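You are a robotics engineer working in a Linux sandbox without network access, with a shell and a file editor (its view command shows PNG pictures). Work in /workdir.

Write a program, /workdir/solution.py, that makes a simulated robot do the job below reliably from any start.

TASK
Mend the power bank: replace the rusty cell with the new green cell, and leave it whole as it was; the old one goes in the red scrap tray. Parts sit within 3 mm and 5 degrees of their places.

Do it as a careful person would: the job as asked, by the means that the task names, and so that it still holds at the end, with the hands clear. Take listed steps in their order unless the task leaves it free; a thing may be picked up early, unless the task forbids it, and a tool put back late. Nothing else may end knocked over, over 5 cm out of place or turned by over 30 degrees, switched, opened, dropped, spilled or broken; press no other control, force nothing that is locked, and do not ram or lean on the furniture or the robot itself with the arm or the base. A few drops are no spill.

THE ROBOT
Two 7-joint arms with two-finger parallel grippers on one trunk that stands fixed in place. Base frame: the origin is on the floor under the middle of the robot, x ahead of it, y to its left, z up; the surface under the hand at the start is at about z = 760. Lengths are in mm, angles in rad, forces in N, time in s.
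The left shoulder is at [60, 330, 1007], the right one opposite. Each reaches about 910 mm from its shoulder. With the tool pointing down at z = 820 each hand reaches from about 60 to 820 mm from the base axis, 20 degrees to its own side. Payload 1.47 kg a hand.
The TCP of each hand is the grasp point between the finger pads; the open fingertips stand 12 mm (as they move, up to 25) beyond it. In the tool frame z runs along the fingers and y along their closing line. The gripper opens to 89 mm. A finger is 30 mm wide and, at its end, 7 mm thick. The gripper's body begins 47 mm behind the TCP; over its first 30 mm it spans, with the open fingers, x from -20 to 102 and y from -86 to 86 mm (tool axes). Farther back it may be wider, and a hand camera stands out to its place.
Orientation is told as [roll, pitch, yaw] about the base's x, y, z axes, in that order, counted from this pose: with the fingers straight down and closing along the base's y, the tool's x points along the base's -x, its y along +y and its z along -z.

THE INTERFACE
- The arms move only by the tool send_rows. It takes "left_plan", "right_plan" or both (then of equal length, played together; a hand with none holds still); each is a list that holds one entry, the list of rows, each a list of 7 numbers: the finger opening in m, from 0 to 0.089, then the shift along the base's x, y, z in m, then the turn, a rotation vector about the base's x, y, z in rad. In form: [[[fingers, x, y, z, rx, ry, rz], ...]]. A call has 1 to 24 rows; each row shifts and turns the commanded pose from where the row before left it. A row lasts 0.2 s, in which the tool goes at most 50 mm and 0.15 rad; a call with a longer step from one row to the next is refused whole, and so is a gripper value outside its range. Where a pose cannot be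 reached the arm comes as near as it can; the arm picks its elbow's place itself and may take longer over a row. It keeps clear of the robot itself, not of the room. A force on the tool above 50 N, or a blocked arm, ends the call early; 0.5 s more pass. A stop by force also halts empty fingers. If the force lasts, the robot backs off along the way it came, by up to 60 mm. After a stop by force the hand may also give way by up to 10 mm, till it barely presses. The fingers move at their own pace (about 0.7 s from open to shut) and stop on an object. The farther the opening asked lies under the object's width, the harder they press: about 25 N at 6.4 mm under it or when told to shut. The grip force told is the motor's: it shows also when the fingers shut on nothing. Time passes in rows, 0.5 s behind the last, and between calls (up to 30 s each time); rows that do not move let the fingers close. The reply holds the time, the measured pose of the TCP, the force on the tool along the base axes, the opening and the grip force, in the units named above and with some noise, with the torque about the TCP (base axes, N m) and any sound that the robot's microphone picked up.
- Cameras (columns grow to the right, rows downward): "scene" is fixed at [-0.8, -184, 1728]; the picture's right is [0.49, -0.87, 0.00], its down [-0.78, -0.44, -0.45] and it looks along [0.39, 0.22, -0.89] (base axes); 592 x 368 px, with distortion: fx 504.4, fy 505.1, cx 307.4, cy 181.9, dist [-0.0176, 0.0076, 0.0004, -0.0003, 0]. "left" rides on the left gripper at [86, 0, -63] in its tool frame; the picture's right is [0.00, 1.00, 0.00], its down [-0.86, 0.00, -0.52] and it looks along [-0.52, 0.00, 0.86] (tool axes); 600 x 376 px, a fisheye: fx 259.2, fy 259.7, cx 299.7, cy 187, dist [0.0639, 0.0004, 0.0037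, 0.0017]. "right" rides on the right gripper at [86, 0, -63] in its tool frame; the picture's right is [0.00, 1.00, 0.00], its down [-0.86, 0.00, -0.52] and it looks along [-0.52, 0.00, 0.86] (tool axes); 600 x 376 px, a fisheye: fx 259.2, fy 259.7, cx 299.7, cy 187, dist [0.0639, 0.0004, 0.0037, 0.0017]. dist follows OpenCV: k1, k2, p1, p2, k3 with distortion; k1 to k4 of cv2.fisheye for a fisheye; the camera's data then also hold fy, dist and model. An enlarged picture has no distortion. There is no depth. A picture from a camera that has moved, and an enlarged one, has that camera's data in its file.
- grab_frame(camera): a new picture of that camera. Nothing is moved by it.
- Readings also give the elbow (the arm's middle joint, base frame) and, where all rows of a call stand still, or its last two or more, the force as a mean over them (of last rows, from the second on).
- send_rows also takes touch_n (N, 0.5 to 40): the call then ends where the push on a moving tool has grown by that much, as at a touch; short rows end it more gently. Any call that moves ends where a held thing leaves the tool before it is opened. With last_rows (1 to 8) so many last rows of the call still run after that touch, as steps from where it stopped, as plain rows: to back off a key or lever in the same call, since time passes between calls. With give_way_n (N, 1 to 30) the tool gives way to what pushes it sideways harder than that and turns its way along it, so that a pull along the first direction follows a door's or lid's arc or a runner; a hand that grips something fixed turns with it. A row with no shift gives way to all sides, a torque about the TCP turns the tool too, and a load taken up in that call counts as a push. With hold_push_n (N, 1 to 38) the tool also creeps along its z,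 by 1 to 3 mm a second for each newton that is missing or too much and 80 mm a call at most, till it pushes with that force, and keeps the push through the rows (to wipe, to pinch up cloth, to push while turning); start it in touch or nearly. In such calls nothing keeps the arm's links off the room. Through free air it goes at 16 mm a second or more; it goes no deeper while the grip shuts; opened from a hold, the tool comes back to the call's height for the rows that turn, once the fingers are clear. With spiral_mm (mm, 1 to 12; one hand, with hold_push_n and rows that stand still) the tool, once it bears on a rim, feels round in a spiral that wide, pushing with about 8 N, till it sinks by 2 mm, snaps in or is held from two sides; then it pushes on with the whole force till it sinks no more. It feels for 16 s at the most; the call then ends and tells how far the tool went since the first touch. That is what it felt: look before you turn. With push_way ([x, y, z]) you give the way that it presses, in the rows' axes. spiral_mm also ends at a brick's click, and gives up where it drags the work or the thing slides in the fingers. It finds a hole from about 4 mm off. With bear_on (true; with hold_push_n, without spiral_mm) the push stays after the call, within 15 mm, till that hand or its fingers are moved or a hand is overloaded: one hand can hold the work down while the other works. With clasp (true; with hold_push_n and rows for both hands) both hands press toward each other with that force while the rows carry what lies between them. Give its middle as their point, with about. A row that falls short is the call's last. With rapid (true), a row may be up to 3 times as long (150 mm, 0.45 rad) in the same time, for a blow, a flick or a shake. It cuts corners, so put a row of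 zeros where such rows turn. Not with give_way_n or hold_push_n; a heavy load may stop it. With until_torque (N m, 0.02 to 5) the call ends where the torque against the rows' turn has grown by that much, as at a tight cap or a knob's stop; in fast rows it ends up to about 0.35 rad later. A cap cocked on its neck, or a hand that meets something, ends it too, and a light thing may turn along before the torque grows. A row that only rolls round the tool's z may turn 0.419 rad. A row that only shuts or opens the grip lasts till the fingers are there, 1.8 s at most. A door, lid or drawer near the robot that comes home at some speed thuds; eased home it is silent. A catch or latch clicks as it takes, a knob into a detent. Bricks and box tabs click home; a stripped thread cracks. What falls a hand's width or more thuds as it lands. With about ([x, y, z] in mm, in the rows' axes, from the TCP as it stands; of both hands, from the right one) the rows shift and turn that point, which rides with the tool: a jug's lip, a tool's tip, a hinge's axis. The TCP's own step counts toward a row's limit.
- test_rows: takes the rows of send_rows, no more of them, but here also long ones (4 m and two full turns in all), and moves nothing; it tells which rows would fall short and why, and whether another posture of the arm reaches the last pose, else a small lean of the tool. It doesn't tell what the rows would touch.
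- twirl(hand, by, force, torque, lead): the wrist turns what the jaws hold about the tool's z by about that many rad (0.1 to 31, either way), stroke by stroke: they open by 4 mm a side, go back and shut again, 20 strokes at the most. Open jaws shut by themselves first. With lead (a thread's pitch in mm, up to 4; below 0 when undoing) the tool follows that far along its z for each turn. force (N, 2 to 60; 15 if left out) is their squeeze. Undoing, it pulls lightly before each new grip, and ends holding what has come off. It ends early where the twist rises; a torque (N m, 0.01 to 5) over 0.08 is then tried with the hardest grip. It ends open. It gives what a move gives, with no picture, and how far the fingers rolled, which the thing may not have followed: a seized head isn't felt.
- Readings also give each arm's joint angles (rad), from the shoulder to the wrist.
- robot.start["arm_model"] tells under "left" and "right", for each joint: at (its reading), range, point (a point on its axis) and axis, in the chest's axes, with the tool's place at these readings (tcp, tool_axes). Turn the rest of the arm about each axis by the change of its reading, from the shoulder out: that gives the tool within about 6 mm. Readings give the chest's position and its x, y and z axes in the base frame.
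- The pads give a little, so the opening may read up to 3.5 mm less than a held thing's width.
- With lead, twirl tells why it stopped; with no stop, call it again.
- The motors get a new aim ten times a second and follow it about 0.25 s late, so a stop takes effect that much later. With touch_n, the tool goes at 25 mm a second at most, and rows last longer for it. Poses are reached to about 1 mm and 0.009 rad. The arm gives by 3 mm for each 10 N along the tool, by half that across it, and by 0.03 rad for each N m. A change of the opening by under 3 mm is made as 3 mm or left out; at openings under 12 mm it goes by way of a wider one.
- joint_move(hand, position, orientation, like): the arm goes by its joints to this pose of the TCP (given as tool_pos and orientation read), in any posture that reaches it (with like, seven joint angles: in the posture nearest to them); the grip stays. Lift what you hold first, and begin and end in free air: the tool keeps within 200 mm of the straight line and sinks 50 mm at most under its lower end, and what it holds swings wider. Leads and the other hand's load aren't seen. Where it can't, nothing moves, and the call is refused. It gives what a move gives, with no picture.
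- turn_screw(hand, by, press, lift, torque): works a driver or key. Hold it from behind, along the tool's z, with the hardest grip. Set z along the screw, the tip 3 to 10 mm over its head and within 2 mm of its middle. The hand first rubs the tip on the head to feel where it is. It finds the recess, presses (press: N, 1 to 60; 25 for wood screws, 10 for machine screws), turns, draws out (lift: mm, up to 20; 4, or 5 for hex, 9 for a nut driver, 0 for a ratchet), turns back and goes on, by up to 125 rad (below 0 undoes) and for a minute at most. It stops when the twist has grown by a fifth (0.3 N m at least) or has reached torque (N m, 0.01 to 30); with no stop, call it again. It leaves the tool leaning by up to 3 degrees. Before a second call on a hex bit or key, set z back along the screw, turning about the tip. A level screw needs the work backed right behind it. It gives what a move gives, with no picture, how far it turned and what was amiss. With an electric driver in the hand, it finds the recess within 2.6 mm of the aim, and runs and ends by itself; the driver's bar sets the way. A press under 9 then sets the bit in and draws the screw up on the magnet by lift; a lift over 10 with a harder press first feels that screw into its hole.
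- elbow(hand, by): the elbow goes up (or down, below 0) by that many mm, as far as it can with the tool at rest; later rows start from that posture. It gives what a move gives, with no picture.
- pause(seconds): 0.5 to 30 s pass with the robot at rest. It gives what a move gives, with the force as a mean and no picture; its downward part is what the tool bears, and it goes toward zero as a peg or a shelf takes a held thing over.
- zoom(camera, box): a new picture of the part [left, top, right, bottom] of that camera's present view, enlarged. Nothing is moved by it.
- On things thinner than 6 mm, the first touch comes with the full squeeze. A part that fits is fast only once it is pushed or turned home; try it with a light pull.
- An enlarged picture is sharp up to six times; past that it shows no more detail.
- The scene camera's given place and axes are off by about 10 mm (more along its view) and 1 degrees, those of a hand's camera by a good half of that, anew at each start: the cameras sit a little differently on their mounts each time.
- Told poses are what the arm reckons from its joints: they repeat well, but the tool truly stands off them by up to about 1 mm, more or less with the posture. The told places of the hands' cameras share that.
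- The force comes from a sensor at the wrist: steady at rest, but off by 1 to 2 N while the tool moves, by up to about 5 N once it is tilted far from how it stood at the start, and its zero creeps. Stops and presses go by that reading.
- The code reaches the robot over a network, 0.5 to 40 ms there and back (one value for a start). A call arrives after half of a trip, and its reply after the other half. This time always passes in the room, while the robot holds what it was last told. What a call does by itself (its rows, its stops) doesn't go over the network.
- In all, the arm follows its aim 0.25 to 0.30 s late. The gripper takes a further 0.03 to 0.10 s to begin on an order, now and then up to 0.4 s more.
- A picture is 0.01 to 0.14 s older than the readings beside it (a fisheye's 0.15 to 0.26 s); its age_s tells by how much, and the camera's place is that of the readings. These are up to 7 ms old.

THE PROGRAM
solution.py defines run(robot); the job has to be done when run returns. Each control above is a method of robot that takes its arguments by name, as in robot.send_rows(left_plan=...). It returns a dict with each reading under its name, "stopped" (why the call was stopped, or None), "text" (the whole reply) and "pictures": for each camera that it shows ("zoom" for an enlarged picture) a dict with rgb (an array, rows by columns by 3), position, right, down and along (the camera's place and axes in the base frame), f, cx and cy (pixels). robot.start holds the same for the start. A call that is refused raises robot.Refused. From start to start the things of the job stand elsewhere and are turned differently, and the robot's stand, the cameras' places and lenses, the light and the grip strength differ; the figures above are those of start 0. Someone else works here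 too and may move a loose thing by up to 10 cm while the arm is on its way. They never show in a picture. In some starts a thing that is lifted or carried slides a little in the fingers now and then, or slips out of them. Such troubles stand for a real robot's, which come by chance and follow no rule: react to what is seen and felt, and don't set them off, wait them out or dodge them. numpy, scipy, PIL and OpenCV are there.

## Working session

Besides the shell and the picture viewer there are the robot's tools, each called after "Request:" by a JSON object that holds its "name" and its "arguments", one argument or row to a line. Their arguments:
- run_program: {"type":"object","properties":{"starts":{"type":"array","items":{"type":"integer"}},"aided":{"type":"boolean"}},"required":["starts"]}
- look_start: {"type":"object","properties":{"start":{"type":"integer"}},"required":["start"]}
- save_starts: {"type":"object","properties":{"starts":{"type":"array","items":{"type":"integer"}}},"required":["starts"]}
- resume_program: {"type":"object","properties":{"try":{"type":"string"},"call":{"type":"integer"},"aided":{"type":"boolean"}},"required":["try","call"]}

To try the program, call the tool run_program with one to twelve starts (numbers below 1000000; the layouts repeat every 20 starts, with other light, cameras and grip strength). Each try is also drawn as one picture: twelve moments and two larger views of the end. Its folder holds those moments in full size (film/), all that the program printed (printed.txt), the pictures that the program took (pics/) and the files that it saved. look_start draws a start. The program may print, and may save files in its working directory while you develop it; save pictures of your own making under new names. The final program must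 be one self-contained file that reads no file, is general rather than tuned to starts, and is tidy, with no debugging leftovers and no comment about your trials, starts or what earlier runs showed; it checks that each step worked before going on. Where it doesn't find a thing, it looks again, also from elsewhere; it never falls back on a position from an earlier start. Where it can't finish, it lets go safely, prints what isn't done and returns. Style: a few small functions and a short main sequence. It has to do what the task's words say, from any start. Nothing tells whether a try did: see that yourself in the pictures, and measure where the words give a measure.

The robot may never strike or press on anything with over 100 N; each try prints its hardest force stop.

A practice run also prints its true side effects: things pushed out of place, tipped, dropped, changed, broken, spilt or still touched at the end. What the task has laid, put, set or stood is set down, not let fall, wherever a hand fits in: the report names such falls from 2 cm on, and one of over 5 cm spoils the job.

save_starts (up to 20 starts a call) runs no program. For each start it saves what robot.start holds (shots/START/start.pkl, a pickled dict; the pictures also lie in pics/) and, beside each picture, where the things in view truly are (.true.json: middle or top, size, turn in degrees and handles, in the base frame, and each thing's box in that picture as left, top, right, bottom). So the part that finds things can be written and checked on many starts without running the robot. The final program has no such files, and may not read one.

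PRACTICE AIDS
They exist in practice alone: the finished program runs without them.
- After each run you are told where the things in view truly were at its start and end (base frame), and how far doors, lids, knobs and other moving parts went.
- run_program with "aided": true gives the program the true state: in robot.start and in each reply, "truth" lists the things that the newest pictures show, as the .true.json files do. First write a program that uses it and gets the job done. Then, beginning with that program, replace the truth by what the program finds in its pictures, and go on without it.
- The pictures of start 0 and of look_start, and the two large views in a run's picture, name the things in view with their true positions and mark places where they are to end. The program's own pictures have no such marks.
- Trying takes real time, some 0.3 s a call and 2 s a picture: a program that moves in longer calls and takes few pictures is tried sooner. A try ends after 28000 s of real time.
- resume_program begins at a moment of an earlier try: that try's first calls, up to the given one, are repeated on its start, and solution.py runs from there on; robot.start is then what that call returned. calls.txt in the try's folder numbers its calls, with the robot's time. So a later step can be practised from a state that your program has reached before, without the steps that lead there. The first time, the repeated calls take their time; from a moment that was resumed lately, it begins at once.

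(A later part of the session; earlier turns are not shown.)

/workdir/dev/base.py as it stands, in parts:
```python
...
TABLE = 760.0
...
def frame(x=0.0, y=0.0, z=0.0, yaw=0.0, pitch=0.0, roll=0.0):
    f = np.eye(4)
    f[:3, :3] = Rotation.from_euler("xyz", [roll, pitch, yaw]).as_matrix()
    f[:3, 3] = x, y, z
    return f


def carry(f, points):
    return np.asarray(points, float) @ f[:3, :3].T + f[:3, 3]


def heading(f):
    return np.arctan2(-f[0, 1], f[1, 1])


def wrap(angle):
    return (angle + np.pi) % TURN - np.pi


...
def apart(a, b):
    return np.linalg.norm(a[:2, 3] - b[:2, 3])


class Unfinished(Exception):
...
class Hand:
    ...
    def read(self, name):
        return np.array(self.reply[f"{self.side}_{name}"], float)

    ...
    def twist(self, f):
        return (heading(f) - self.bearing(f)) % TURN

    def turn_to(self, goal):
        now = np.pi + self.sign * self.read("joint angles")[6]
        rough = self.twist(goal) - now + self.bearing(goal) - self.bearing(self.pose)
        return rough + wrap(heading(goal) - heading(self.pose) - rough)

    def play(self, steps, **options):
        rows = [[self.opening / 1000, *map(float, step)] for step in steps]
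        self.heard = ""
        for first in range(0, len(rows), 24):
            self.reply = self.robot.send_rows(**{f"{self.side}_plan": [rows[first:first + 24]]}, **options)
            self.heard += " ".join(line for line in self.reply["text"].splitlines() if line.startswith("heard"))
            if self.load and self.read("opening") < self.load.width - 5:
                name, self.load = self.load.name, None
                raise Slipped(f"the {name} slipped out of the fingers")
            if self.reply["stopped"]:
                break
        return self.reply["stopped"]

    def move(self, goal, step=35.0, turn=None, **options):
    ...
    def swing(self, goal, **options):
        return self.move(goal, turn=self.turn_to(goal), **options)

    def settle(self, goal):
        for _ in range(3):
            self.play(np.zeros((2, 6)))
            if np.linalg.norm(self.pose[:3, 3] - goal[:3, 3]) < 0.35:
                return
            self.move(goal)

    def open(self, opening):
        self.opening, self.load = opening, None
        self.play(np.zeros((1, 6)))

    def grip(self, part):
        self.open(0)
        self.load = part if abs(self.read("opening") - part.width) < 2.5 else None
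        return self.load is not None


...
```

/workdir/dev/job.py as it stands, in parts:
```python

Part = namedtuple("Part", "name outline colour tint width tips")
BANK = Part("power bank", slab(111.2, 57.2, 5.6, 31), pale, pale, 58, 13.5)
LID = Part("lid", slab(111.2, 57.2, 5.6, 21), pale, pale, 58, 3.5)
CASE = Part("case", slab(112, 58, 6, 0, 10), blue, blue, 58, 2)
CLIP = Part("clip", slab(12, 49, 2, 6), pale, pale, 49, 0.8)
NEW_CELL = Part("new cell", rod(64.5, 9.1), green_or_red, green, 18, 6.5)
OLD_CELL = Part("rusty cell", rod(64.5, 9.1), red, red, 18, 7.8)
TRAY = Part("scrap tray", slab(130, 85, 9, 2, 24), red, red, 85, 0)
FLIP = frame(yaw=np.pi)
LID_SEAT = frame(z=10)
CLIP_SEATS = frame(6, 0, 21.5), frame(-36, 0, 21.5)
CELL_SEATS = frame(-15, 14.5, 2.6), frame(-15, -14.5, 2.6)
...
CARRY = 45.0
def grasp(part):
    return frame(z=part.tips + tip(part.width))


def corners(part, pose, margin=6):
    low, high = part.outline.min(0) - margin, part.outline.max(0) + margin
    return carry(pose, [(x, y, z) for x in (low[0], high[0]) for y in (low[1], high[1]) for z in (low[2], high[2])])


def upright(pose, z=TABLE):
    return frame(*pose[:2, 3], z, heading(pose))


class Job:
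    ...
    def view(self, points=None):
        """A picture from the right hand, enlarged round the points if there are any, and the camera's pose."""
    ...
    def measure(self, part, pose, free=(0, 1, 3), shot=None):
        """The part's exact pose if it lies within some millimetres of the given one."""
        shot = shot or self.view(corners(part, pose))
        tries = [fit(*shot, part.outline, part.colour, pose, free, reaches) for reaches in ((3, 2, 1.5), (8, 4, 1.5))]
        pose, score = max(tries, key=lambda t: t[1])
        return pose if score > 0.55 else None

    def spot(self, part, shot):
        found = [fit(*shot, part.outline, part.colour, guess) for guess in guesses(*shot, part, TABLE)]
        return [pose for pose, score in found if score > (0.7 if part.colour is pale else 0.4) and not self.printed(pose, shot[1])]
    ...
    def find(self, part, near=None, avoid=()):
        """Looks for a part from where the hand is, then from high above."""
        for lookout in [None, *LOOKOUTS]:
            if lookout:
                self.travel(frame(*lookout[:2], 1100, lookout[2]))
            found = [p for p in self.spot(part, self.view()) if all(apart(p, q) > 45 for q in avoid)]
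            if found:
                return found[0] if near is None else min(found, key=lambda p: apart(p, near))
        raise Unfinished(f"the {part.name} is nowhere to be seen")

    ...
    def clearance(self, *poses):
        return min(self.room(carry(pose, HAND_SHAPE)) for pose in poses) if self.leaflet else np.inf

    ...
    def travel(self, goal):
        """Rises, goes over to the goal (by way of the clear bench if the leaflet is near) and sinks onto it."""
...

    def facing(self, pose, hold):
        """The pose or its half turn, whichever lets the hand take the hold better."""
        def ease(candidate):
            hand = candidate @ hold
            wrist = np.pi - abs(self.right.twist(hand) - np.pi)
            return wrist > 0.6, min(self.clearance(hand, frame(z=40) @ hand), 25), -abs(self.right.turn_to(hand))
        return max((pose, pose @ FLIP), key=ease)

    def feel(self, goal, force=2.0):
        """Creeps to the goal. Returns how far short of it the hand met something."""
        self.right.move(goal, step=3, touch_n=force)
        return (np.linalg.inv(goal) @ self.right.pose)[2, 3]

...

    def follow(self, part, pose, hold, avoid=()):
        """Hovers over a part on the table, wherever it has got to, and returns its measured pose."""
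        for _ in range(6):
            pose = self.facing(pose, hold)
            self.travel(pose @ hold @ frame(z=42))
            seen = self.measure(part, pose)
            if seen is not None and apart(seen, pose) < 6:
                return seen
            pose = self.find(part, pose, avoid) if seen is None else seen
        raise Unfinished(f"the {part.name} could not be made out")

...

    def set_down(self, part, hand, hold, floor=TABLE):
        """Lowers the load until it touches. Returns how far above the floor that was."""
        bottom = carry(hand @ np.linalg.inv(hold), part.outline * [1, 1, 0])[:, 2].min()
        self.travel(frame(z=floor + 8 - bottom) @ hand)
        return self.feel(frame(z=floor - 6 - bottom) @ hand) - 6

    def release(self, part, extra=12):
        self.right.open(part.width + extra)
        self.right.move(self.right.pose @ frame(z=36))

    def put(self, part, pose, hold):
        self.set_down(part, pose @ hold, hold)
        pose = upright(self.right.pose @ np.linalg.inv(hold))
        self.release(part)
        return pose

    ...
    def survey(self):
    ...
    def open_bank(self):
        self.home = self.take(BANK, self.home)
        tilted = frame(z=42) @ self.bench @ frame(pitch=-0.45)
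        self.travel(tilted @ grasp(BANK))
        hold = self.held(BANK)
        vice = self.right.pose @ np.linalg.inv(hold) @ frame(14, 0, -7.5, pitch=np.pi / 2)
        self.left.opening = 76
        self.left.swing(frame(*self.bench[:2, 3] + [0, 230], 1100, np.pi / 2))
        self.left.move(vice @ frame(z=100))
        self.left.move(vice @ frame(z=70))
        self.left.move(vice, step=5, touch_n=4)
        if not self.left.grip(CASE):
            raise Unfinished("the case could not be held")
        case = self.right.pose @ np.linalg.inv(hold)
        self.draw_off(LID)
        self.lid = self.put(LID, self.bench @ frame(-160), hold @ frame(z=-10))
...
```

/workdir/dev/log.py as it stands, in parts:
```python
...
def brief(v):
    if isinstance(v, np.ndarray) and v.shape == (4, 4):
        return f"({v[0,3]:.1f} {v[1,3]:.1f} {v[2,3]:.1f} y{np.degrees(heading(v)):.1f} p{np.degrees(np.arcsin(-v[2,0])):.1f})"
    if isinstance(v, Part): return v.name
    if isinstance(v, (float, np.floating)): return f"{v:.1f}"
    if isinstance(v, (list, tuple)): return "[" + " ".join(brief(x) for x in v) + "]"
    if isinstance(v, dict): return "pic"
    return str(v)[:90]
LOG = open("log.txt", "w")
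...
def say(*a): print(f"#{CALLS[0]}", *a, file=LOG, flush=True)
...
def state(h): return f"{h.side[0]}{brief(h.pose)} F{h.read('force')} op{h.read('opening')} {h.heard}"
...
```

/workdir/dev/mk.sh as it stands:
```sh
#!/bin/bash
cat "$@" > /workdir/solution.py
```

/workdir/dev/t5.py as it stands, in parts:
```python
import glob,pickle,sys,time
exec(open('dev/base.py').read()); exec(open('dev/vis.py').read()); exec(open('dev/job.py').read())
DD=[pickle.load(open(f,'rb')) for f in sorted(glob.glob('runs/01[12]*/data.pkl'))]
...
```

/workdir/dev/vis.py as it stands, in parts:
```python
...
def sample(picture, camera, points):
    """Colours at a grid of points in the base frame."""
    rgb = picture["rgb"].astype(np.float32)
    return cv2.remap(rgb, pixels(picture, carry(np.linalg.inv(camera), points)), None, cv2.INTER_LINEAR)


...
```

View /workdir/runs/014_start2/film.png

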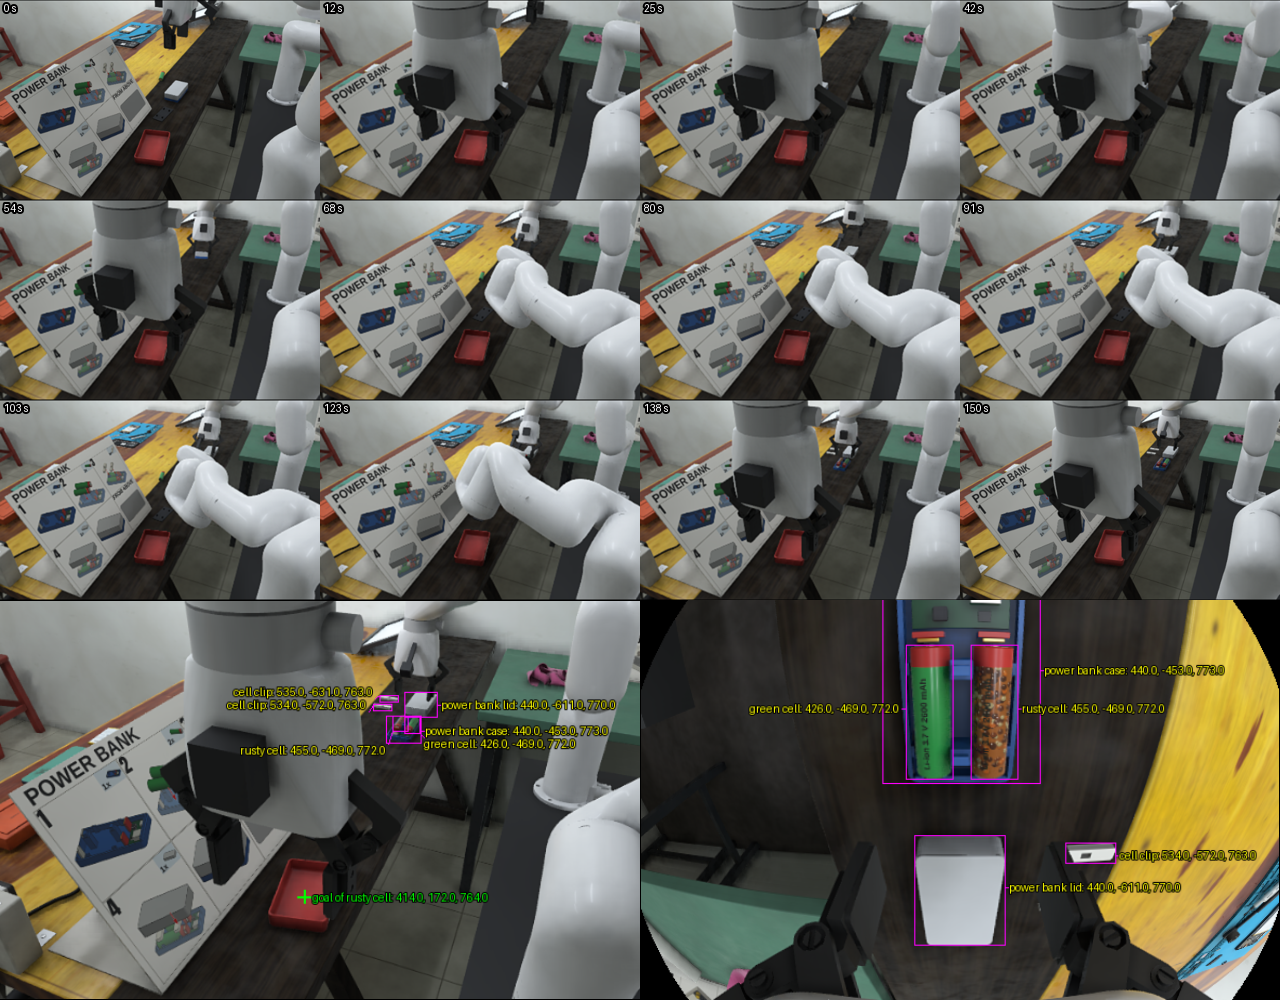

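```bash
cd /workdir && python3 - <<'E'
j=open('dev/job.py').read()
def rep(a,b):
    global j
    assert j.count(a)==1,(a,j.count(a))
    j=j.replace(a,b)
rep('''Part = namedtuple("Part", "name outline colour tint width tips")''','''Part = namedtuple("Part", "name outline colour tint width tips red_end", defaults=[()])''')
rep('''blue, blue, 58, 2)''','''blue, blue, 58, 2, [(x, y, 20.5) for x in (13, 21) for y in (-14.5, 14.5)])''')
rep('''green, 18, 6.5)''','''green, 18, 6.5, [(x, 0, 18) for x in (25, 27, 29)])''')
rep('''        pose, score = max(tries, key=lambda t: t[1])
        return pose if score > 0.55 else None
''','''        pose, score = max(tries, key=lambda t: t[1])
        if part.red_end:
            pose = max(pose, pose @ FLIP, key=lambda way: shade(shot, red, carry(way, part.red_end)))
        return pose if score > 0.55 else None
''')
rep('''def upright(''','''def shade(shot, colour, points):
    return colour(sample(*shot, points[None])).mean()


def upright(''')
rep('''                return found[0] if near is None else min(found, key=lambda p: apart(p, near))
''','''                near = found[0] if near is None else near
                pose = min(found, key=lambda p: apart(p, near))
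                return pose if abs(wrap(heading(pose) - heading(near))) < np.pi / 2 else pose @ FLIP
''')
i=j.index('    def facing'); k=j.index('    def feel')
j=j[:i]+'''    def best_hold(self, hold, *poses):
        """The hold or its half turn, whichever suits the wrist and the leaflet better with the part at these poses."""
        def ease(candidate):
            hands = [pose @ candidate for pose in poses]
            wrist = all(abs(self.right.twist(hand) - np.pi) < np.pi - 0.6 for hand in hands)
            clear = self.clearance(*hands, *[frame(z=42) @ hand for hand in hands])
            return wrist, min(clear, 25), -abs(self.right.turn_to(hands[0]))
        return max(hold, hold @ FLIP, key=ease)

'''+j[k:]
i=j.index('    def follow'); k=j.index('    def set_down')
j=j[:i]+'''    def follow(self, part, pose, hover, avoid=()):
        """Hovers over a part on the table, wherever it has got to, and returns its measured pose."""
        for _ in range(6):
            hand = hover(pose)
            self.travel(hand)
            seen = self.measure(part, pose)
            if seen is not None and np.abs(hover(seen) - hand).max() < 6 and (hover(seen).T @ hand)[0, 0] > 0.95:
                return seen
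            pose = self.find(part, pose, avoid) if seen is None else seen
        raise Unfinished(f"the {part.name} could not be made out")

    def take(self, part, pose, bound_for=(), avoid=()):
        """Grips a part that lies on the table. Returns where it lay and the hand's pose in its frame."""
        def hold(pose):
            return self.best_hold(grasp(part), pose, *bound_for)

        for _ in range(4):
            self.right.open(part.width + 16)
            pose = self.follow(part, pose, lambda p: p @ hold(p) @ frame(z=42), avoid)
            self.right.move(pose @ hold(pose) @ frame(z=32))
            if self.feel(pose @ hold(pose), 3) < 2.5 and self.right.grip(part):
                return pose, hold(pose)
            self.right.open(part.width + 16)
        raise Unfinished(f"the {part.name} could not be gripped")

    def held(self, part, hold):
        """The hand's pose in the frame of the part that it holds, as seen."""
        pose = self.measure(part, self.right.pose @ np.linalg.inv(hold), (0, 1, 2, 3))
        return hold if pose is None else np.linalg.inv(pose) @ self.right.pose

'''+j[k:]
rep('''        self.home = self.take(BANK, self.home)
''','''        self.home, hold = self.take(BANK, self.home)
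        self.home = self.home @ frame(yaw=heading(hold))
''')
rep("self.held(BANK)","self.held(BANK, grasp(BANK))")
j=j.replace("frame(*self.bench[:2, 3] + [0, 230], 1100, np.pi / 2)","frame(*self.bench[:2, 3] + [0, 280], 980, np.pi / 2)")
rep('''        self.left.move(frame(*self.bench[:2, 3] + [0, 280], 980, np.pi / 2))
        self.left.swing(frame(280, 480, 1100, np.pi / 2))
''','''        self.home = self.home @ (FLIP if way else np.eye(4))
        self.left.move(frame(*self.bench[:2, 3] + [0, 280], 980, np.pi / 2))
        self.left.swing(frame(280, 480, 1100, np.pi / 2))

    def over_case(self, hand, height):
        """Measures the case with the hand that much above the given pose in the case's frame."""
        self.case = self.follow(CASE, self.case, lambda case: case @ hand @ frame(z=height))
        return self.case @ hand

    def reach_in(self, goal, height, slack):
        """Sinks to the goal in the case, and feels along the case for the gap if something is in the way."""
        for shift in (0, 1, -1, 2, -2):
            above = goal @ frame(shift, 0, height)
            self.right.move(above)
            self.right.settle(above)
            if self.feel(goal @ frame(shift), 2.5) < slack:
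                return True
            self.right.move(above)
        return False

    def scrap_old_cell(self):
        self.right.opening = 22
        self.over_case(self.best_hold(frame(-15, 0, 35), self.case), 42)
        shot = self.view(corners(BANK, self.case))
        greens = [shade(shot, green, carry(self.case @ seat, [(x, y, 17) for x in range(-20, 11, 3) for y in (-4, 4)]))
                  for seat in CELL_SEATS]
        say("greens", greens)
        self.seat = CELL_SEATS[int(np.argmin(greens))]
        hold = self.best_hold(grasp(OLD_CELL), self.case @ self.seat)
        goal = self.over_case(self.seat @ hold, 42)
        if not (self.reach_in(goal, 19, 2) and self.right.grip(OLD_CELL)):
            raise Unfinished("the rusty cell could not be gripped")
        self.right.move(self.right.pose @ frame(z=24), step=6)
        self.travel(frame(self.tray[0, 3], self.tray[1, 3] - 150, TABLE + 150, self.right.bearing(self.tray) - 1.4))
        self.tray = self.find(TRAY, self.tray)
        way = self.tray if np.sin(heading(self.tray)) < 0 else self.tray @ FLIP
        bearing = self.right.bearing(way)
        lean = np.clip((np.hypot(way[0, 3] - 60, way[1, 3] + 330) - 640) / 300, 0, 0.4)
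        hand = frame(*way[:3, 3], bearing, -lean) @ frame(yaw=heading(way) - bearing) @ frame(12, 0, 33)
        self.set_down(OLD_CELL, hand, grasp(OLD_CELL), TABLE + 4)
        self.release(OLD_CELL, 8)
        self.view()

    def fit_new_cell(self):
        self.cell, hold = self.take(NEW_CELL, self.cell, [self.case @ self.seat], [self.case])
        self.travel(self.case @ self.seat @ hold @ frame(z=42))
        self.held(NEW_CELL, hold)
        goal = self.over_case(self.seat @ hold, 42)
        if not self.reach_in(goal, 22, 3):
            raise Unfinished("the new cell would not go in")
        self.right.open(22)
        self.right.move(self.right.pose @ frame(z=42), step=8)
        self.view(corners(BANK, self.case))

    def snap_on(self, part, pose, seat):
        pose, hold = self.take(part, pose, avoid=[self.case])
        self.travel(self.right.pose @ frame(z=CARRY))
        hold = self.held(part, hold)
        seat = min(seat, seat @ FLIP, key=lambda s: abs(self.right.turn_to(self.case @ s @ hold)))
        goal = self.over_case(seat @ hold, 42)
        height = 9 if part is CLIP else 22
        self.right.move(goal @ frame(z=height))
        self.right.settle(goal @ frame(z=height))
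        self.feel(goal @ frame(z=-2))
        for i in range(10):
            self.right.play([[0, 0, -0.001, 0, 0, 0], [0] * 6, [0] * 6])
            say("press", brief(np.linalg.inv(goal) @ self.right.pose), state(self.right))
            if self.right.read("force")[2] > 22:
                break
        self.right.move(self.right.pose @ frame(z=2))
        self.release(part)
        self.view(corners(BANK, self.case))

    def put_back(self):
        pose, hold = self.take(BANK, self.case, [self.home])
        self.put(BANK, self.home, hold)
        self.travel(frame(z=100) @ self.right.pose)
        self.view()
''')
open('dev/job.py','w').write(j)
E
cat > dev/m1.py <<'E'


def run(robot):
    job = Job(robot)
    job.survey()
    job.open_bank()
    job.scrap_old_cell()
    job.fit_new_cell()
    for pose, seat in zip(job.clips, CLIP_SEATS):
        job.snap_on(CLIP, pose, seat)
    job.snap_on(LID, job.lid, LID_SEAT)
    job.put_back()
E
sed -i 's/    return str(v)\[:90\]/    return "" if callable(v) else str(v)[:90]/' dev/log.py
dev/mk.sh dev/base.py dev/vis.py dev/job.py dev/m1.py dev/log.py
```

```text
(no output)
```

Request:
{"name": "run_program", "arguments": {
  "starts": [2],
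  "aided": true
}}

```text
start 2: the program ran to its end; ended at 428 s after 319 calls; force stops 0; side effects: bank lid is still touched; picture: runs/015_start2/film.png
truly, at the start (base frame, mm): power bank case middle [462.0, -157.0, 773.0], turned -93.0 degrees; green cell middle [572.0, -263.0, 769.0], turned -76.0 degrees; power bank lid middle [462.0, -157.0, 780.0], turned -93.0 degrees; red scrap tray top [414.0, 172.0, 764.0], turned -78.0 degrees; cell rest middle [457.0, -8.0, 766.0], turned -98.0 degrees; red scrap tray middle [414.0, 172.0, 772.0], turned -78.0 degrees; leaflet middle [604.0, 190.0, 893.0], turned -90.0 degrees; suction cup middle [750.0, -160.0, 781.0], turned 90.0 degrees
truly, at the end (base frame, mm): power bank case middle [441.0, -462.0, 773.0], turned 91.0 degrees; green cell middle [456.0, -478.0, 772.0], turned 91.0 degrees; green cell middle [427.0, -479.0, 772.0], turned 91.0 degrees; cell clip middle [442.0, -498.0, 785.0], turned 91.0 degrees; cell clip middle [441.0, -457.0, 785.0], turned 90.0 degrees; power bank lid middle [329.0, -140.0, 1085.0], turned 0.0 degrees; rusty cell middle [417.0, 163.0, 773.0], turned -78.0 degrees; red scrap tray top [414.0, 172.0, 764.0], turned -78.0 degrees; cell rest middle [457.0, -8.0, 766.0], turned -98.0 degrees
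truly, parts that move: screwdriver swivel cap turns from 0 (shut) to 360 (open) degrees: -0 at the start, -0 to -0 on the way, -0 at the end
, in snap_on
    goal = self.over_case(seat @ hold, 42)
  File "solution.py", line 547, in over_case
    self.case = self.follow(CASE, self.case, lambda case: case @ hand @ frame(z=height))
                ~~~~~~~~~~~^^^^^^^^^^^^^^^^^^^^^^^^^^^^^^^^^^^^^^^^^^^^^^^^^^^^^^^^^^^^^
  File "solution.py", line 654, in g
    r = f(self, *a, **k)
  File "solution.py", line 432, in follow
    raise Unfinished(f"the {part.name} could not be made out")
<run_path>.Unfinished: the case could not be made out
```

```bash
cd /workdir; awk -F'[# ]' '$2>99' runs/015_start2/log.txt | grep -v "travel\|  fit \|spot\|follow" | cut -c1-210 | head -110
```

```text
#100 put [case (440.0 -457.1 760.0 y90.0 p-0.0) (-30.0 0.0 23.4 y-0.0 p-0.0)] -> (440.3 -457.5 760.0 y89.8 p-0.0) 
#106       truth bank case [439 -460 773] 90/0; reen cell [572 -263 769] -76/36; reen cell [425 -475 772] 90/10;  bank lid [440 -617 770] 90/0; usty cell [454 -475 772] 90/10
#106  measure [case (440.3 -457.5 760.0 y89.8 p-0.0)] -> (439.6 -458.5 760.0 y90.4 p-0.0) 
#108       truth bank case [439 -460 773] 90/0; reen cell [572 -263 769] -76/36; reen cell [425 -475 772] 90/10;  bank lid [440 -617 770] 90/0; usty cell [454 -475 772] 90/10
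#108 greens [np.float32(0.38402852), np.float32(-0.3238636)]
#111       truth bank case [439 -460 773] 90/0; reen cell [572 -263 769] -76/36; reen cell [425 -475 772] 90/10;  bank lid [440 -617 770] 90/0; usty cell [454 -475 772] 90/10
#111  measure [case (439.6 -458.5 760.0 y90.4 p-0.0)] -> (439.5 -458.4 760.0 y90.9 p-0.0) 
#119 feel [(454.3 -473.1 795.6 y90.9 p-0.0) 2.5] -> 1.0 r(455.2 -473.2 796.6 y90.8 p-0.1) F[-0.3 -0.3 -0.2] op22.1 
#120 grip [rusty cell] -> True r(455.2 -473.2 796.5 y90.8 p-0.1) F[-0.4 -0.2 -0.1] op17.9 
#126       truth bank case [440 -460 773] 90/0; reen cell [572 -263 769] -76/36; reen cell [425 -476 772] 90/9; cell clip [534 -639 763] 90/0; cell clip [534 -579 763] 90/0;  bank lid [440 -617 770] 90/0; usty 
#126 find [scrap tray (411.1 168.3 760.0 y102.0 p-0.0)] -> (413.5 173.5 760.0 y102.4 p-0.0) 
#129  feel [(416.1 161.8 791.0 y-77.6 p-0.0)] -> 6.8 r(416.3 162.0 797.8 y-77.7 p-0.0) F[ 0.  -0.2  0.3] op17.9 
#129 set_down [rusty cell (416.1 161.8 793.0 y-77.6 p-0.0) (0.0 0.0 33.0 y-0.0 p-0.0) 764.0] -> 0.8 
#133       truth bank case [440 -460 773] 90/0; reen cell [572 -263 769] -76/36; reen cell [425 -476 772] 90/9;  bank lid [440 -617 770] 90/0; usty cell [417 163 773] -78/9
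#140       truth bank case [440 -460 773] 90/0; reen cell [572 -263 769] -76/36;  bank lid [440 -617 770] 90/0; usty cell [417 163 773] -78/9
#140   measure [new cell (565.2 -267.1 760.0 y105.1 p-0.0)] -> (572.6 -263.1 760.0 y-73.8 p-0.0) 
#143       truth bank case [440 -460 773] 90/0; reen cell [572 -263 769] -76/36;  bank lid [440 -617 770] 90/0; usty cell [417 163 773] -78/9
#143   measure [new cell (572.6 -263.1 760.0 y-73.8 p-0.0)] -> (572.5 -262.9 760.0 y-74.4 p-0.0) 
#145  feel [(572.5 -262.9 791.7 y-74.4 p-0.0) 3] -> 0.2 r(571.5 -263.7 791.9 y-74.3 p0.0) F[-0.2 -0.2  0.1] op33.6 
#146  grip [new cell] -> True r(571.5 -263.7 791.9 y-74.3 p0.0) F[-0.2 -0.5  0. ] op17.9 
#146 take [new cell (565.2 -267.1 760.0 y105.1 p-0.0) [(454.3 -473.1 762.6 y90.9 p-0.0)] [(439.5 -458.4 760.0 y90.9 p-0.0)]] -> [(572.5 -262.9 760.0 y-74.4 p-0.0) (0.0 0.0 31.7 y-0.0 p-0.0)] 
#151       truth bank case [440 -460 773] 90/0; reen cell [454 -475 814] 91/37; reen cell [425 -476 772] 90/9;  bank lid [440 -617 770] 90/0; usty cell [417 163 773] -78/9
#151  measure [new cell (453.8 -474.1 805.1 y90.6 p-0.0) [0 1 2 3]] -> (453.8 -474.9 806.2 y90.6 p-0.0) 
#151 held [new cell (0.0 0.0 31.7 y-0.0 p-0.0)] -> (0.9 -0.3 30.7 y0.1 p0.1) 
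#153       truth bank case [440 -460 773] 90/0; reen cell [454 -475 814] 91/37; reen cell [425 -476 772] 90/9;  bank lid [440 -617 770] 90/0; usty cell [417 163 773] -78/9
#153  measure [case (439.5 -458.4 760.0 y90.9 p-0.0)] -> (439.8 -458.7 760.0 y90.6 p-0.0) 
#161 feel [(454.5 -473.6 794.3 y90.6 p-0.0) 2.5] -> 1.0 r(454.6 -474.2 795.3 y90.7 p0.1) F[ 0.3 -0.5  0.2] op17.9 
#165       truth bank case [437 -460 773] 92/0; reen cell [452 -475 772] 91/40; reen cell [423 -476 772] 92/9;  bank lid [440 -617 770] 90/0; usty cell [417 163 773] -78/9
#170       truth bank case [437 -460 773] 92/0; reen cell [452 -475 772] 91/40; cell clip [534 -579 763] 90/0;  bank lid [440 -617 770] 90/0; usty cell [417 163 773] -78/9
#170   measure [clip (534.2 -576.6 760.0 y89.9 p-0.0)] -> (533.9 -578.2 760.0 y90.0 p-0.0) 
#172  feel [(533.9 -578.2 783.5 y90.0 p-0.0) 3] -> -0.7 r(534.5 -578.5 782.8 y90.0 p-0.2) F[ 0.2 -0.2 -0.3] op65.3 
#173  grip [clip] -> True r(534.8 -578.0 783.3 y90.2 p-0.1) F[-0.1  0.4  2.3] op48.8 
#173 take [clip (534.2 -576.6 760.0 y89.9 p-0.0)] -> [(533.9 -578.2 760.0 y90.0 p-0.0) (0.0 0.0 23.5 y-0.0 p-0.0)] 
#176       truth bank case [437 -460 773] 92/0; reen cell [452 -475 772] 91/40; cell clip [534 -578 808] 90/0;  bank lid [440 -617 770] 90/0; usty cell [417 163 773] -78/9
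#176  measure [clip (534.0 -578.0 804.8 y90.2 p-0.1) [0 1 2 3]] -> (534.2 -576.5 804.1 y90.1 p-0.1) 
#176 held [clip (0.0 0.0 23.5 y-0.0 p-0.0)] -> (-1.6 -0.2 24.0 y0.2 p-0.0) 
#180       truth bank case [437 -460 773] 92/0; reen cell [452 -475 772] 91/40; reen cell [423 -476 772] 92/9; cell clip [439 -455 826] 90/0;  bank lid [440 -617 770] 90/0; usty cell [417 163 773] -78/9
#180  measure [case (439.8 -458.7 760.0 y90.6 p-0.0)] -> (437.8 -459.2 760.0 y90.7 p-0.0) 
#188 feel [(437.9 -454.8 803.5 y90.8 p-0.0)] -> 2.8 r(438.3 -454.3 806.3 y90.7 p0.2) F[-0.1 -0.5  0.5] op48.8 
#189 press (0.4 -0.6 0.6 y-0.1 p0.2) r(438.5 -454.3 806.1 y90.7 p0.2) F[-0.1 -0.1  2.3] op48.8 
#190 press (0.3 -0.8 0.5 y-0.1 p0.2) r(438.7 -454.4 806.0 y90.7 p0.2) F[-1.4  0.1  4.4] op48.8 
#191       reply 235.7 ['heard: snap']
#191 press (0.2 -0.7 -0.2 y-0.1 p0.1) r(438.6 -454.5 805.3 y90.7 p0.1) F[-0.5  0.7  5.2] op48.8 heard: snap
#192 press (0.1 -0.7 -0.3 y-0.1 p0.1) r(438.6 -454.6 805.2 y90.7 p0.1) F[-1.3  0.9  7.3] op48.8 
#193 press (0.1 -0.8 -0.3 y-0.2 p0.1) r(438.7 -454.6 805.2 y90.6 p0.1) F[-1.2 -0.4  9.3] op48.8 
#194 press (0.1 -1.0 -0.3 y-0.2 p0.1) r(438.9 -454.6 805.2 y90.6 p0.1) F[-1.9 -0.2 11.8] op48.8 
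#195 press (0.1 -1.2 -0.4 y-0.2 p0.1) r(439.1 -454.6 805.1 y90.6 p0.1) F[-3.   0.2 14.1] op48.8 
#196 press (-0.1 -2.0 -0.8 y-0.2 p0.2) r(439.9 -454.8 804.7 y90.6 p0.2) F[-3.6  0.4 16.6] op48.8 
#197 press (-0.2 -2.3 -0.9 y-0.2 p0.1) r(440.2 -454.9 804.6 y90.6 p0.1) F[-2.4  1.1 16. ] op48.8 
#198 press (-0.2 -2.2 -2.0 y-0.2 p0.1) r(440.1 -454.9 803.5 y90.6 p0.1) F[-2.3  0.9 16.2] op48.8 
#203       truth bank case [440 -461 773] 91/0; reen cell [454 -476 772] 91/42; reen cell [425 -477 772] 91/9; cell clip [439 -455 785] 90/0;  bank lid [440 -617 770] 90/0; usty cell [417 163 773] -78/9
#208       truth bank case [440 -461 773] 91/0; reen cell [454 -476 772] 91/42; cell clip [534 -639 763] 90/0;  bank lid [440 -617 770] 90/0; usty cell [417 163 773] -78/9
#208   measure [clip (535.1 -638.0 760.0 y90.0 p-0.0)] -> (534.8 -637.9 760.0 y90.3 p-0.0) 
#210  feel [(534.8 -637.9 783.5 y90.3 p-0.0) 3] -> 0.8 r(534.6 -638.2 784.3 y90.3 p-0.0) F[-0.4 -0.2 -0.3] op64.8 
#211  grip [clip] -> True r(534.8 -638.1 784.7 y90.2 p0.3) F[-0.3 -0.4 -0.2] op48.8 
#211 take [clip (535.1 -638.0 760.0 y90.0 p-0.0)] -> [(534.8 -637.9 760.0 y90.3 p-0.0) (0.0 0.0 23.5 y-0.0 p-0.0)] 
#214       truth bank case [440 -461 773] 91/0; reen cell [454 -476 772] 91/42; cell clip [534 -639 809] 90/1;  bank lid [440 -617 770] 90/0; usty cell [417 163 773] -78/9
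#214  measure [clip (534.7 -638.5 806.5 y90.2 p0.3) [0 1 2 3]] -> (534.4 -636.9 804.3 y90.9 p0.3) 
#214 held [clip (0.0 0.0 23.5 y-0.0 p-0.0)] -> (-1.7 -0.3 25.4 y-0.6 p0.0) 
#218       truth bank case [440 -461 773] 91/0; reen cell [454 -476 772] 91/42; reen cell [425 -477 772] 91/9; cell clip [438 -498 827] 90/1; cell clip [439 -455 785] 90/0;  bank lid [440 -617 770] 90/0; usty c
#218  measure [case (437.8 -459.2 760.0 y90.7 p-0.0)] -> (440.2 -459.9 760.0 y91.4 p-0.0) 
#221 feel [(441.4 -497.6 804.9 y90.8 p0.0)] -> 5.6 r(441.7 -498.3 810.5 y90.7 p-0.1) F[ 0.3 -0.3 -0.3] op48.8 
#222 press (-0.6 -0.8 3.5 y-0.1 p-0.1) r(442.2 -498.2 810.4 y90.7 p-0.1) F[ 0.6 -0.1  1.6] op48.8 
#223 press (-0.7 -0.8 3.5 y-0.1 p-0.1) r(442.2 -498.3 810.4 y90.7 p-0.1) F[-0.1  0.9  5.1] op48.8 
#224 press (-0.2 -0.5 3.1 y-0.1 p-0.1) r(441.9 -497.8 810.0 y90.7 p-0.1) F[-0.3  1.3  6.8] op48.8 
#225 press (0.1 -1.1 2.8 y-0.1 p-0.1) r(442.5 -497.5 809.7 y90.7 p-0.1) F[0.1 1.2 6.8] op48.8 
#226 press (0.4 -1.7 2.7 y-0.1 p-0.2) r(443.1 -497.2 809.6 y90.7 p-0.2) F[-0.1  1.7  8.3] op48.8 
#227       reply 272.9 ['heard: snap']
#227 press (-0.3 -0.1 -1.1 y-0.1 p-0.0) r(441.5 -497.9 805.8 y90.7 p-0.0) F[-0.2  0.3  4.4] op48.8 heard: snap
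#228 press (-0.3 -0.3 -1.1 y-0.1 p-0.0) r(441.7 -497.9 805.8 y90.7 p-0.0) F[-1.1  0.3  6.6] op48.8 
#229 press (-0.5 -0.5 -1.6 y-0.1 p-0.0) r(441.9 -498.1 805.3 y90.7 p-0.0) F[-1.8  1.   8.9] op48.8 
#230 press (-0.6 -0.7 -1.6 y-0.1 p-0.0) r(442.1 -498.2 805.3 y90.7 p-0.0) F[-1.6  1.3 10.7] op48.8 
#231 press (-0.3 -1.2 -1.7 y0.0 p-0.0) r(442.6 -497.9 805.2 y90.8 p0.0) F[-1.8  2.1 12.8] op48.8 
#236       truth bank case [441 -462 773] 91/0; reen cell [456 -478 772] 91/45; reen cell [427 -479 772] 91/9; cell clip [442 -498 785] 91/0; cell clip [441 -457 785] 90/0;  bank lid [440 -617 770] 90/0; usty c
#241       truth bank case [441 -462 773] 91/0; reen cell [456 -478 772] 91/45;  bank lid [440 -617 770] 90/0; usty cell [417 163 773] -78/9
#241   measure [lid (440.7 -617.0 760.0 y90.1 p-0.0)] -> (440.5 -616.8 760.0 y90.6 p-0.0) 
#243  feel [(440.5 -616.8 784.9 y90.6 p-0.0) 3] -> 0.4 r(440.5 -616.7 785.3 y90.5 p-0.0) F[-0.3 -0.6 -0.1] op73.9 
#244  grip [lid] -> True r(441.3 -616.0 785.2 y90.5 p-0.0) F[-0.1 -0.2  0.5] op57.9 
#244 take [lid (440.7 -617.0 760.0 y90.1 p-0.0)] -> [(440.5 -616.8 760.0 y90.6 p-0.0) (0.0 0.0 24.9 y-0.0 p-0.0)] 
#247       truth bank case [441 -462 773] 91/0; reen cell [456 -478 772] 91/45; reen cell [427 -479 772] 91/9; cell clip [441 -457 785] 90/0;  bank lid [440 -617 815] 90/0; usty cell [417 163 773] -78/9
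#247  measure [lid (441.0 -615.9 804.6 y90.5 p-0.0) [0 1 2 3]] -> (440.9 -617.0 804.3 y90.5 p0.0) 
#247 held [lid (0.0 0.0 24.9 y-0.0 p-0.0)] -> (0.7 -0.2 25.4 y0.1 p0.0) 
#251       truth bank case [441 -462 773] 91/0; reen cell [456 -478 772] 91/45; reen cell [427 -479 772] 91/9;  bank lid [440 -460 823] 92/0; usty cell [417 163 773] -78/9
#251  measure [case (440.2 -459.9 760.0 y91.4 p-0.0)] -> None 
#253       truth bank case [441 -462 773] 91/0; reen cell [456 -478 772] 91/45; reen cell [427 -479 772] 91/9;  bank lid [440 -460 823] 92/0
#259       truth bank case [441 -462 773] 91/0; reen cell [456 -478 772] 91/45; reen cell [427 -479 772] 91/9; cell clip [442 -498 785] 91/0; cell clip [441 -457 785] 90/0;  bank lid [330 -140 1084] 0/0; usty c
#259  find [case (440.2 -459.9 760.0 y91.4 p-0.0) []] -> (441.9 -462.9 760.0 y85.3 p-0.0) 
#264       truth bank case [441 -462 773] 91/0; reen cell [456 -478 772] 91/45; reen cell [427 -479 772] 91/9; cell clip [442 -498 785] 91/0; cell clip [441 -457 785] 90/0;  bank lid [442 -462 822] 85/0; usty c
#264  measure [case (441.9 -462.9 760.0 y85.3 p-0.0)] -> None 
#266       truth bank case [441 -462 773] 91/0; reen cell [456 -478 772] 91/45; reen cell [427 -479 772] 91/9;  bank lid [442 -462 822] 85/0
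#271       truth bank case [441 -462 773] 91/0; reen cell [456 -478 772] 91/45; reen cell [427 -479 772] 91/9; cell clip [442 -498 785] 91/0; cell clip [441 -457 785] 90/0;  bank lid [329 -140 1085] 0/1; usty c
#271  find [case (441.9 -462.9 760.0 y85.3 p-0.0) []] -> (442.2 -462.0 760.0 y91.8 p-0.0) 
#276       truth bank case [441 -462 773] 91/0; reen cell [456 -478 772] 91/45; reen cell [427 -479 772] 91/9; cell clip [442 -498 785] 91/0; cell clip [441 -457 785] 90/0;  bank lid [442 -461 822] 92/0; usty c
#276  measure [case (442.2 -462.0 760.0 y91.8 p-0.0)] -> None 
#278       truth bank case [441 -462 773] 91/0; reen cell [456 -478 772] 91/45; reen cell [427 -479 772] 91/9;  bank lid [442 -461 822] 92/0
#283       truth bank case [441 -462 773] 91/0; reen cell [456 -478 772] 91/45; reen cell [427 -479 772] 91/9; cell clip [442 -498 785] 91/0; cell clip [441 -457 785] 90/0;  bank lid [330 -141 1086] -1/0; usty 
#283  find [case (442.2 -462.0 760.0 y91.8 p-0.0) []] -> (441.3 -462.2 760.0 y86.5 p-0.0) 
#288       truth bank case [441 -462 773] 91/0; reen cell [456 -478 772] 91/45; reen cell [427 -479 772] 91/9; cell clip [442 -498 785] 91/0; cell clip [441 -457 785] 90/0;  bank lid [442 -462 822] 87/0; usty c
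#288  measure [case (441.3 -462.2 760.0 y86.5 p-0.0)] -> None 
#290       truth bank case [441 -462 773] 91/0; reen cell [456 -478 772] 91/45; reen cell [427 -479 772] 91/9;  bank lid [442 -462 822] 87/0
#295       truth bank case [441 -462 773] 91/0; reen cell [456 -478 772] 91/45; reen cell [427 -479 772] 91/9; cell clip [442 -498 785] 91/0; cell clip [441 -457 785] 90/0;  bank lid [330 -140 1085] -1/0; usty 
#295  find [case (441.3 -462.2 760.0 y86.5 p-0.0) []] -> (442.3 -462.2 760.0 y85.9 p-0.0) 
#300       truth bank case [441 -462 773] 91/0; reen cell [456 -478 772] 91/45; reen cell [427 -479 772] 91/9; cell clip [442 -498 785] 91/0; cell clip [441 -457 785] 90/0;  bank lid [442 -462 822] 86/0; usty c
#300  measure [case (442.3 -462.2 760.0 y85.9 p-0.0)] -> None 
#302       truth bank case [441 -462 773] 91/0; reen cell [456 -478 772] 91/45; reen cell [427 -479 772] 91/9;  bank lid [442 -462 822] 86/0
#307       truth bank case [441 -462 773] 91/0; reen cell [456 -478 772] 91/45; reen cell [427 -479 772] 91/9; cell clip [442 -498 785] 91/0; cell clip [441 -457 785] 90/0;  bank lid [330 -140 1085] 0/0; usty c
#307  find [case (442.3 -462.2 760.0 y85.9 p-0.0) []] -> (441.6 -461.9 760.0 y85.5 p-0.0) 
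#312       truth bank case [441 -462 773] 91/0; reen cell [456 -478 772] 91/45; reen cell [427 -479 772] 91/9; cell clip [442 -498 785] 91/0; cell clip [441 -457 785] 90/0;  bank lid [441 -462 822] 86/0; usty c
#312  measure [case (441.6 -461.9 760.0 y85.5 p-0.0)] -> None 
#314       truth bank case [441 -462 773] 91/0; reen cell [456 -478 772] 91/45; reen cell [427 -479 772] 91/9;  bank lid [441 -462 822] 86/0
```

```bash
cd /workdir && python3 - <<'E'
j=open('dev/job.py').read()
def rep(a,b):
    global j
    assert j.count(a)==1,(a,j.count(a))
    j=j.replace(a,b)
rep('''    def over_case(self, hand, height):
        """Measures the case with the hand that much above the given pose in the case's frame."""
        self.case = self.follow(CASE, self.case, lambda case: case @ hand @ frame(z=height))''','''    def over_case(self, hand, aside=0):
        """Measures the case from above the given pose in the case's frame, and returns that pose."""
        self.case = self.follow(CASE, self.case, lambda case: case @ hand @ frame(0, aside, 42))''')
j=j.replace("self.case), 42)","self.case))").replace("self.over_case(self.seat @ hold, 42)","self.over_case(self.seat @ hold)")
rep("self.over_case(seat @ hold, 42)","self.over_case(seat @ hold, 0 if part is CLIP else 62)")
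rep('''        height = 9 if part is CLIP else 22
''','''        self.right.move(goal @ frame(z=42))
        height = 9 if part is CLIP else 22
''')
rep('''self.right.read("force")[2] > 22:''','''self.right.read("force")[2] > 22 or self.right.heard:''')
rep("for i in range(10):","for i in range(14):")
open('dev/job.py','w').write(j)
b=open('dev/base.py').read()
b=b.replace("self.open(0)","self.open(max(part.width - 7, 12))").replace("self.load.width - 5","self.load.width - 4.5")
open('dev/base.py','w').write(b)
E
dev/mk.sh dev/base.py dev/vis.py dev/job.py dev/m1.py dev/log.py; cp -r dev /tmp/dev_bak1
```

```text
(no output)
```

Request:
{"name": "run_program", "arguments": {
  "starts": [0,4,15,18],
  "aided": true
}}

```text
start 0: the program ran to its end; ended at 106 s after 75 calls; force stops 0; side effects: none; picture: runs/016_start0/film.png
truly, at the start (base frame, mm): power bank case middle [395.0, -224.0, 773.0], turned -19.0 degrees; green cell middle [511.0, -167.0, 769.0], turned 2.0 degrees; power bank lid middle [395.0, -224.0, 780.0], turned -19.0 degrees; red scrap tray top [311.0, 131.0, 764.0], turned -95.0 degrees; leaflet middle [486.0, 161.0, 893.0], turned -89.0 degrees; cell rest middle [334.0, -17.0, 766.0], turned -68.0 degrees; warming plate middle [685.0, 50.0, 794.0], turned 90.0 degrees; red scrap tray middle [311.0, 131.0, 772.0], turned -95.0 degrees; suction cup middle [650.0, -210.0, 781.0], turned 90.0 degrees; warming plate cord middle [672.0, 255.0, 767.0]; magnifying glass middle [845.0, -40.0, 769.0], turned 98.0 degrees
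truly, at the end (base frame, mm): power bank case middle [395.0, -224.0, 773.0], turned -19.0 degrees; green cell middle [511.0, -167.0, 769.0], turned 2.0 degrees; power bank lid middle [395.0, -224.0, 780.0], turned -19.0 degrees; red scrap tray top [311.0, 131.0, 764.0], turned -95.0 degrees; cell rest middle [334.0, -17.0, 766.0], turned -68.0 degrees; suction cup middle [650.0, -210.0, 781.0], turned 90.0 degrees; red scrap tray middle [311.0, 131.0, 772.0], turned -95.0 degrees; leaflet middle [486.0, 161.0, 893.0], turned -89.0 degrees
Traceback (most recent call last):
  File "solution.py", line 693, in run
    _run(Spy(robot))
    ~~~~^^^^^^^^^^^^
  File "solution.py", line 624, in run
    job.survey()
    ~~~~~~~~~~^^
  File "solution.py", line 498, in survey
    raise Unfinished("the hand camera could not be calibrated")
<run_path>.Unfinished: the hand camera could not be calibrated

start 4: the program ran to its end; ended at 87 s after 68 calls; force stops 0; side effects: bank case is still touched; picture: runs/016_start4/film.png
truly, at the start (base frame, mm): power bank case middle [513.0, -93.0, 773.0], turned -108.0 degrees; green cell middle [694.0, -102.0, 769.0], turned -147.0 degrees; power bank lid middle [513.0, -93.0, 780.0], turned -108.0 degrees; red scrap tray top [477.0, 269.0, 764.0], turned -93.0 degrees; cell rest middle [448.0, 118.0, 766.0], turned -105.0 degrees; red scrap tray middle [477.0, 269.0, 772.0], turned -93.0 degrees; leaflet middle [644.0, 233.0, 893.0], turned -89.0 degrees; suction cup middle [800.0, -110.0, 781.0], turned 90.0 degrees
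truly, at the end (base frame, mm): power bank case middle [480.0, -224.0, 813.0], turned 90.0 degrees; green cell middle [694.0, -102.0, 769.0], turned -147.0 degrees; green cell middle [466.0, -238.0, 804.0], turned 90.0 degrees; cell clip middle [480.0, -262.0, 807.0], turned 90.0 degrees; cell clip middle [480.0, -224.0, 826.0], turned 90.0 degrees; power bank lid middle [480.0, -379.0, 770.0], turned 90.0 degrees; rusty cell middle [495.0, -238.0, 805.0], turned 90.0 degrees; red scrap tray top [477.0, 269.0, 764.0], turned -93.0 degrees; cell rest middle [448.0, 118.0, 766.0], turned -105.0 degrees; suction cup middle [800.0, -110.0, 781.0], turned 90.0 degrees
e(z=14), step=1.5)
    ~~~~~~~~~~~~~~~^^^^^^^^^^^^^^^^^^^^^^^^^^^^^^^^^^^^^^^^^
  File "solution.py", line 95, in move
    return self.play([[*shift / n / 1000, *(b * a.inv()).as_rotvec()] for a, b in zip(way, way[1:])], **options)
           ~~~~~~~~~^^^^^^^^^^^^^^^^^^^^^^^^^^^^^^^^^^^^^^^^^^^^^^^^^^^^^^^^^^^^^^^^^^^^^^^^^^^^^^^^^^^^^^^^^^^^
  File "solution.py", line 81, in play
    raise Slipped(f"the {name} slipped out of the fingers")
<run_path>.Slipped: the clip slipped out of the fingers

start 15: the program ran to its end; ended at 210 s after 155 calls; force stops 0; side effects: none; picture: runs/016_start15/film.png
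truly, at the start (base frame, mm): power bank case middle [346.0, -157.0, 773.0], turned -65.0 degrees; green cell middle [499.0, -138.0, 769.0], turned 25.0 degrees; power bank lid middle [346.0, -157.0, 780.0], turned -65.0 degrees; red scrap tray top [326.0, 145.0, 764.0], turned -83.0 degrees; leaflet middle [504.0, 140.0, 893.0], turned -90.0 degrees; cell rest middle [361.0, -6.0, 766.0], turned -103.0 degrees; red scrap tray middle [326.0, 145.0, 772.0], turned -83.0 degrees; suction cup middle [650.0, -210.0, 781.0], turned 90.0 degrees; warming plate middle [685.0, 50.0, 794.0], turned 90.0 degrees
truly, at the end (base frame, mm): power bank case middle [340.0, -312.0, 773.0], turned 90.0 degrees; green cell middle [640.0, -995.0, 769.0], turned 7.0 degrees; green cell middle [325.0, -328.0, 772.0], turned 90.0 degrees; cell clip middle [434.0, -491.0, 763.0], turned 90.0 degrees; cell clip middle [435.0, -430.0, 763.0], turned 90.0 degrees; power bank lid middle [339.0, -470.0, 770.0], turned 90.0 degrees; rusty cell middle [327.0, 138.0, 773.0], turned -82.0 degrees; red scrap tray top [326.0, 145.0, 764.0], turned -83.0 degrees; cell rest middle [361.0, -6.0, 766.0], turned -103.0 degrees; leaflet middle [545.0, 20.0, 893.0], turned -66.0 degrees
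truly, parts that move: screwdriver swivel cap turns from 0 (shut) to 360 (open) degrees: -0 at the start, -0 to -0 on the way, -0 at the end
elf.follow(part, pose, lambda p: p @ hold(p) @ frame(z=42), avoid)
  File "solution.py", line 655, in g
    r = f(self, *a, **k)
  File "solution.py", line 431, in follow
    pose = self.find(part, pose, avoid) if seen is None else seen
           ~~~~~~~~~^^^^^^^^^^^^^^^^^^^
  File "solution.py", line 655, in g
    r = f(self, *a, **k)
  File "solution.py", line 334, in find
    raise Unfinished(f"the {part.name} is nowhere to be seen")
<run_path>.Unfinished: the new cell is nowhere to be seen

start 18: the program ran to its end; ended at 65 s after 51 calls; force stops 0; side effects: none; picture: runs/016_start18/film.png
truly, at the start (base frame, mm): power bank case middle [599.0, -92.0, 773.0], turned -89.0 degrees; green cell middle [497.0, 122.0, 769.0], turned 143.0 degrees; power bank lid middle [599.0, -92.0, 780.0], turned -89.0 degrees; red scrap tray top [487.0, 275.0, 764.0], turned -101.0 degrees; cell rest middle [481.0, 40.0, 766.0], turned -112.0 degrees; leaflet middle [654.0, 240.0, 893.0], turned -90.0 degrees; red scrap tray middle [487.0, 275.0, 772.0], turned -101.0 degrees; suction cup middle [800.0, -110.0, 781.0], turned 90.0 degrees
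truly, at the end (base frame, mm): power bank case middle [565.0, -160.0, 773.0], turned -88.0 degrees; green cell middle [497.0, 122.0, 769.0], turned 143.0 degrees; power bank lid middle [565.0, -160.0, 780.0], turned -88.0 degrees; red scrap tray top [487.0, 275.0, 764.0], turned -101.0 degrees; cell rest middle [481.0, 40.0, 766.0], turned -112.0 degrees; suction cup middle [800.0, -110.0, 781.0], turned 90.0 degrees; red scrap tray middle [487.0, 275.0, 772.0], turned -101.0 degrees
**options)
           ~~~~~~~~~^^^^^^^^^^^^^^^^^^^^^^^^^^^^^^^^^^^^^^^^^^
  File "solution.py", line 95, in move
    return self.play([[*shift / n / 1000, *(b * a.inv()).as_rotvec()] for a, b in zip(way, way[1:])], **options)
           ~~~~~~~~~^^^^^^^^^^^^^^^^^^^^^^^^^^^^^^^^^^^^^^^^^^^^^^^^^^^^^^^^^^^^^^^^^^^^^^^^^^^^^^^^^^^^^^^^^^^^
  File "solution.py", line 81, in play
    raise Slipped(f"the {name} slipped out of the fingers")
<run_path>.Slipped: the power bank slipped out of the fingers
```

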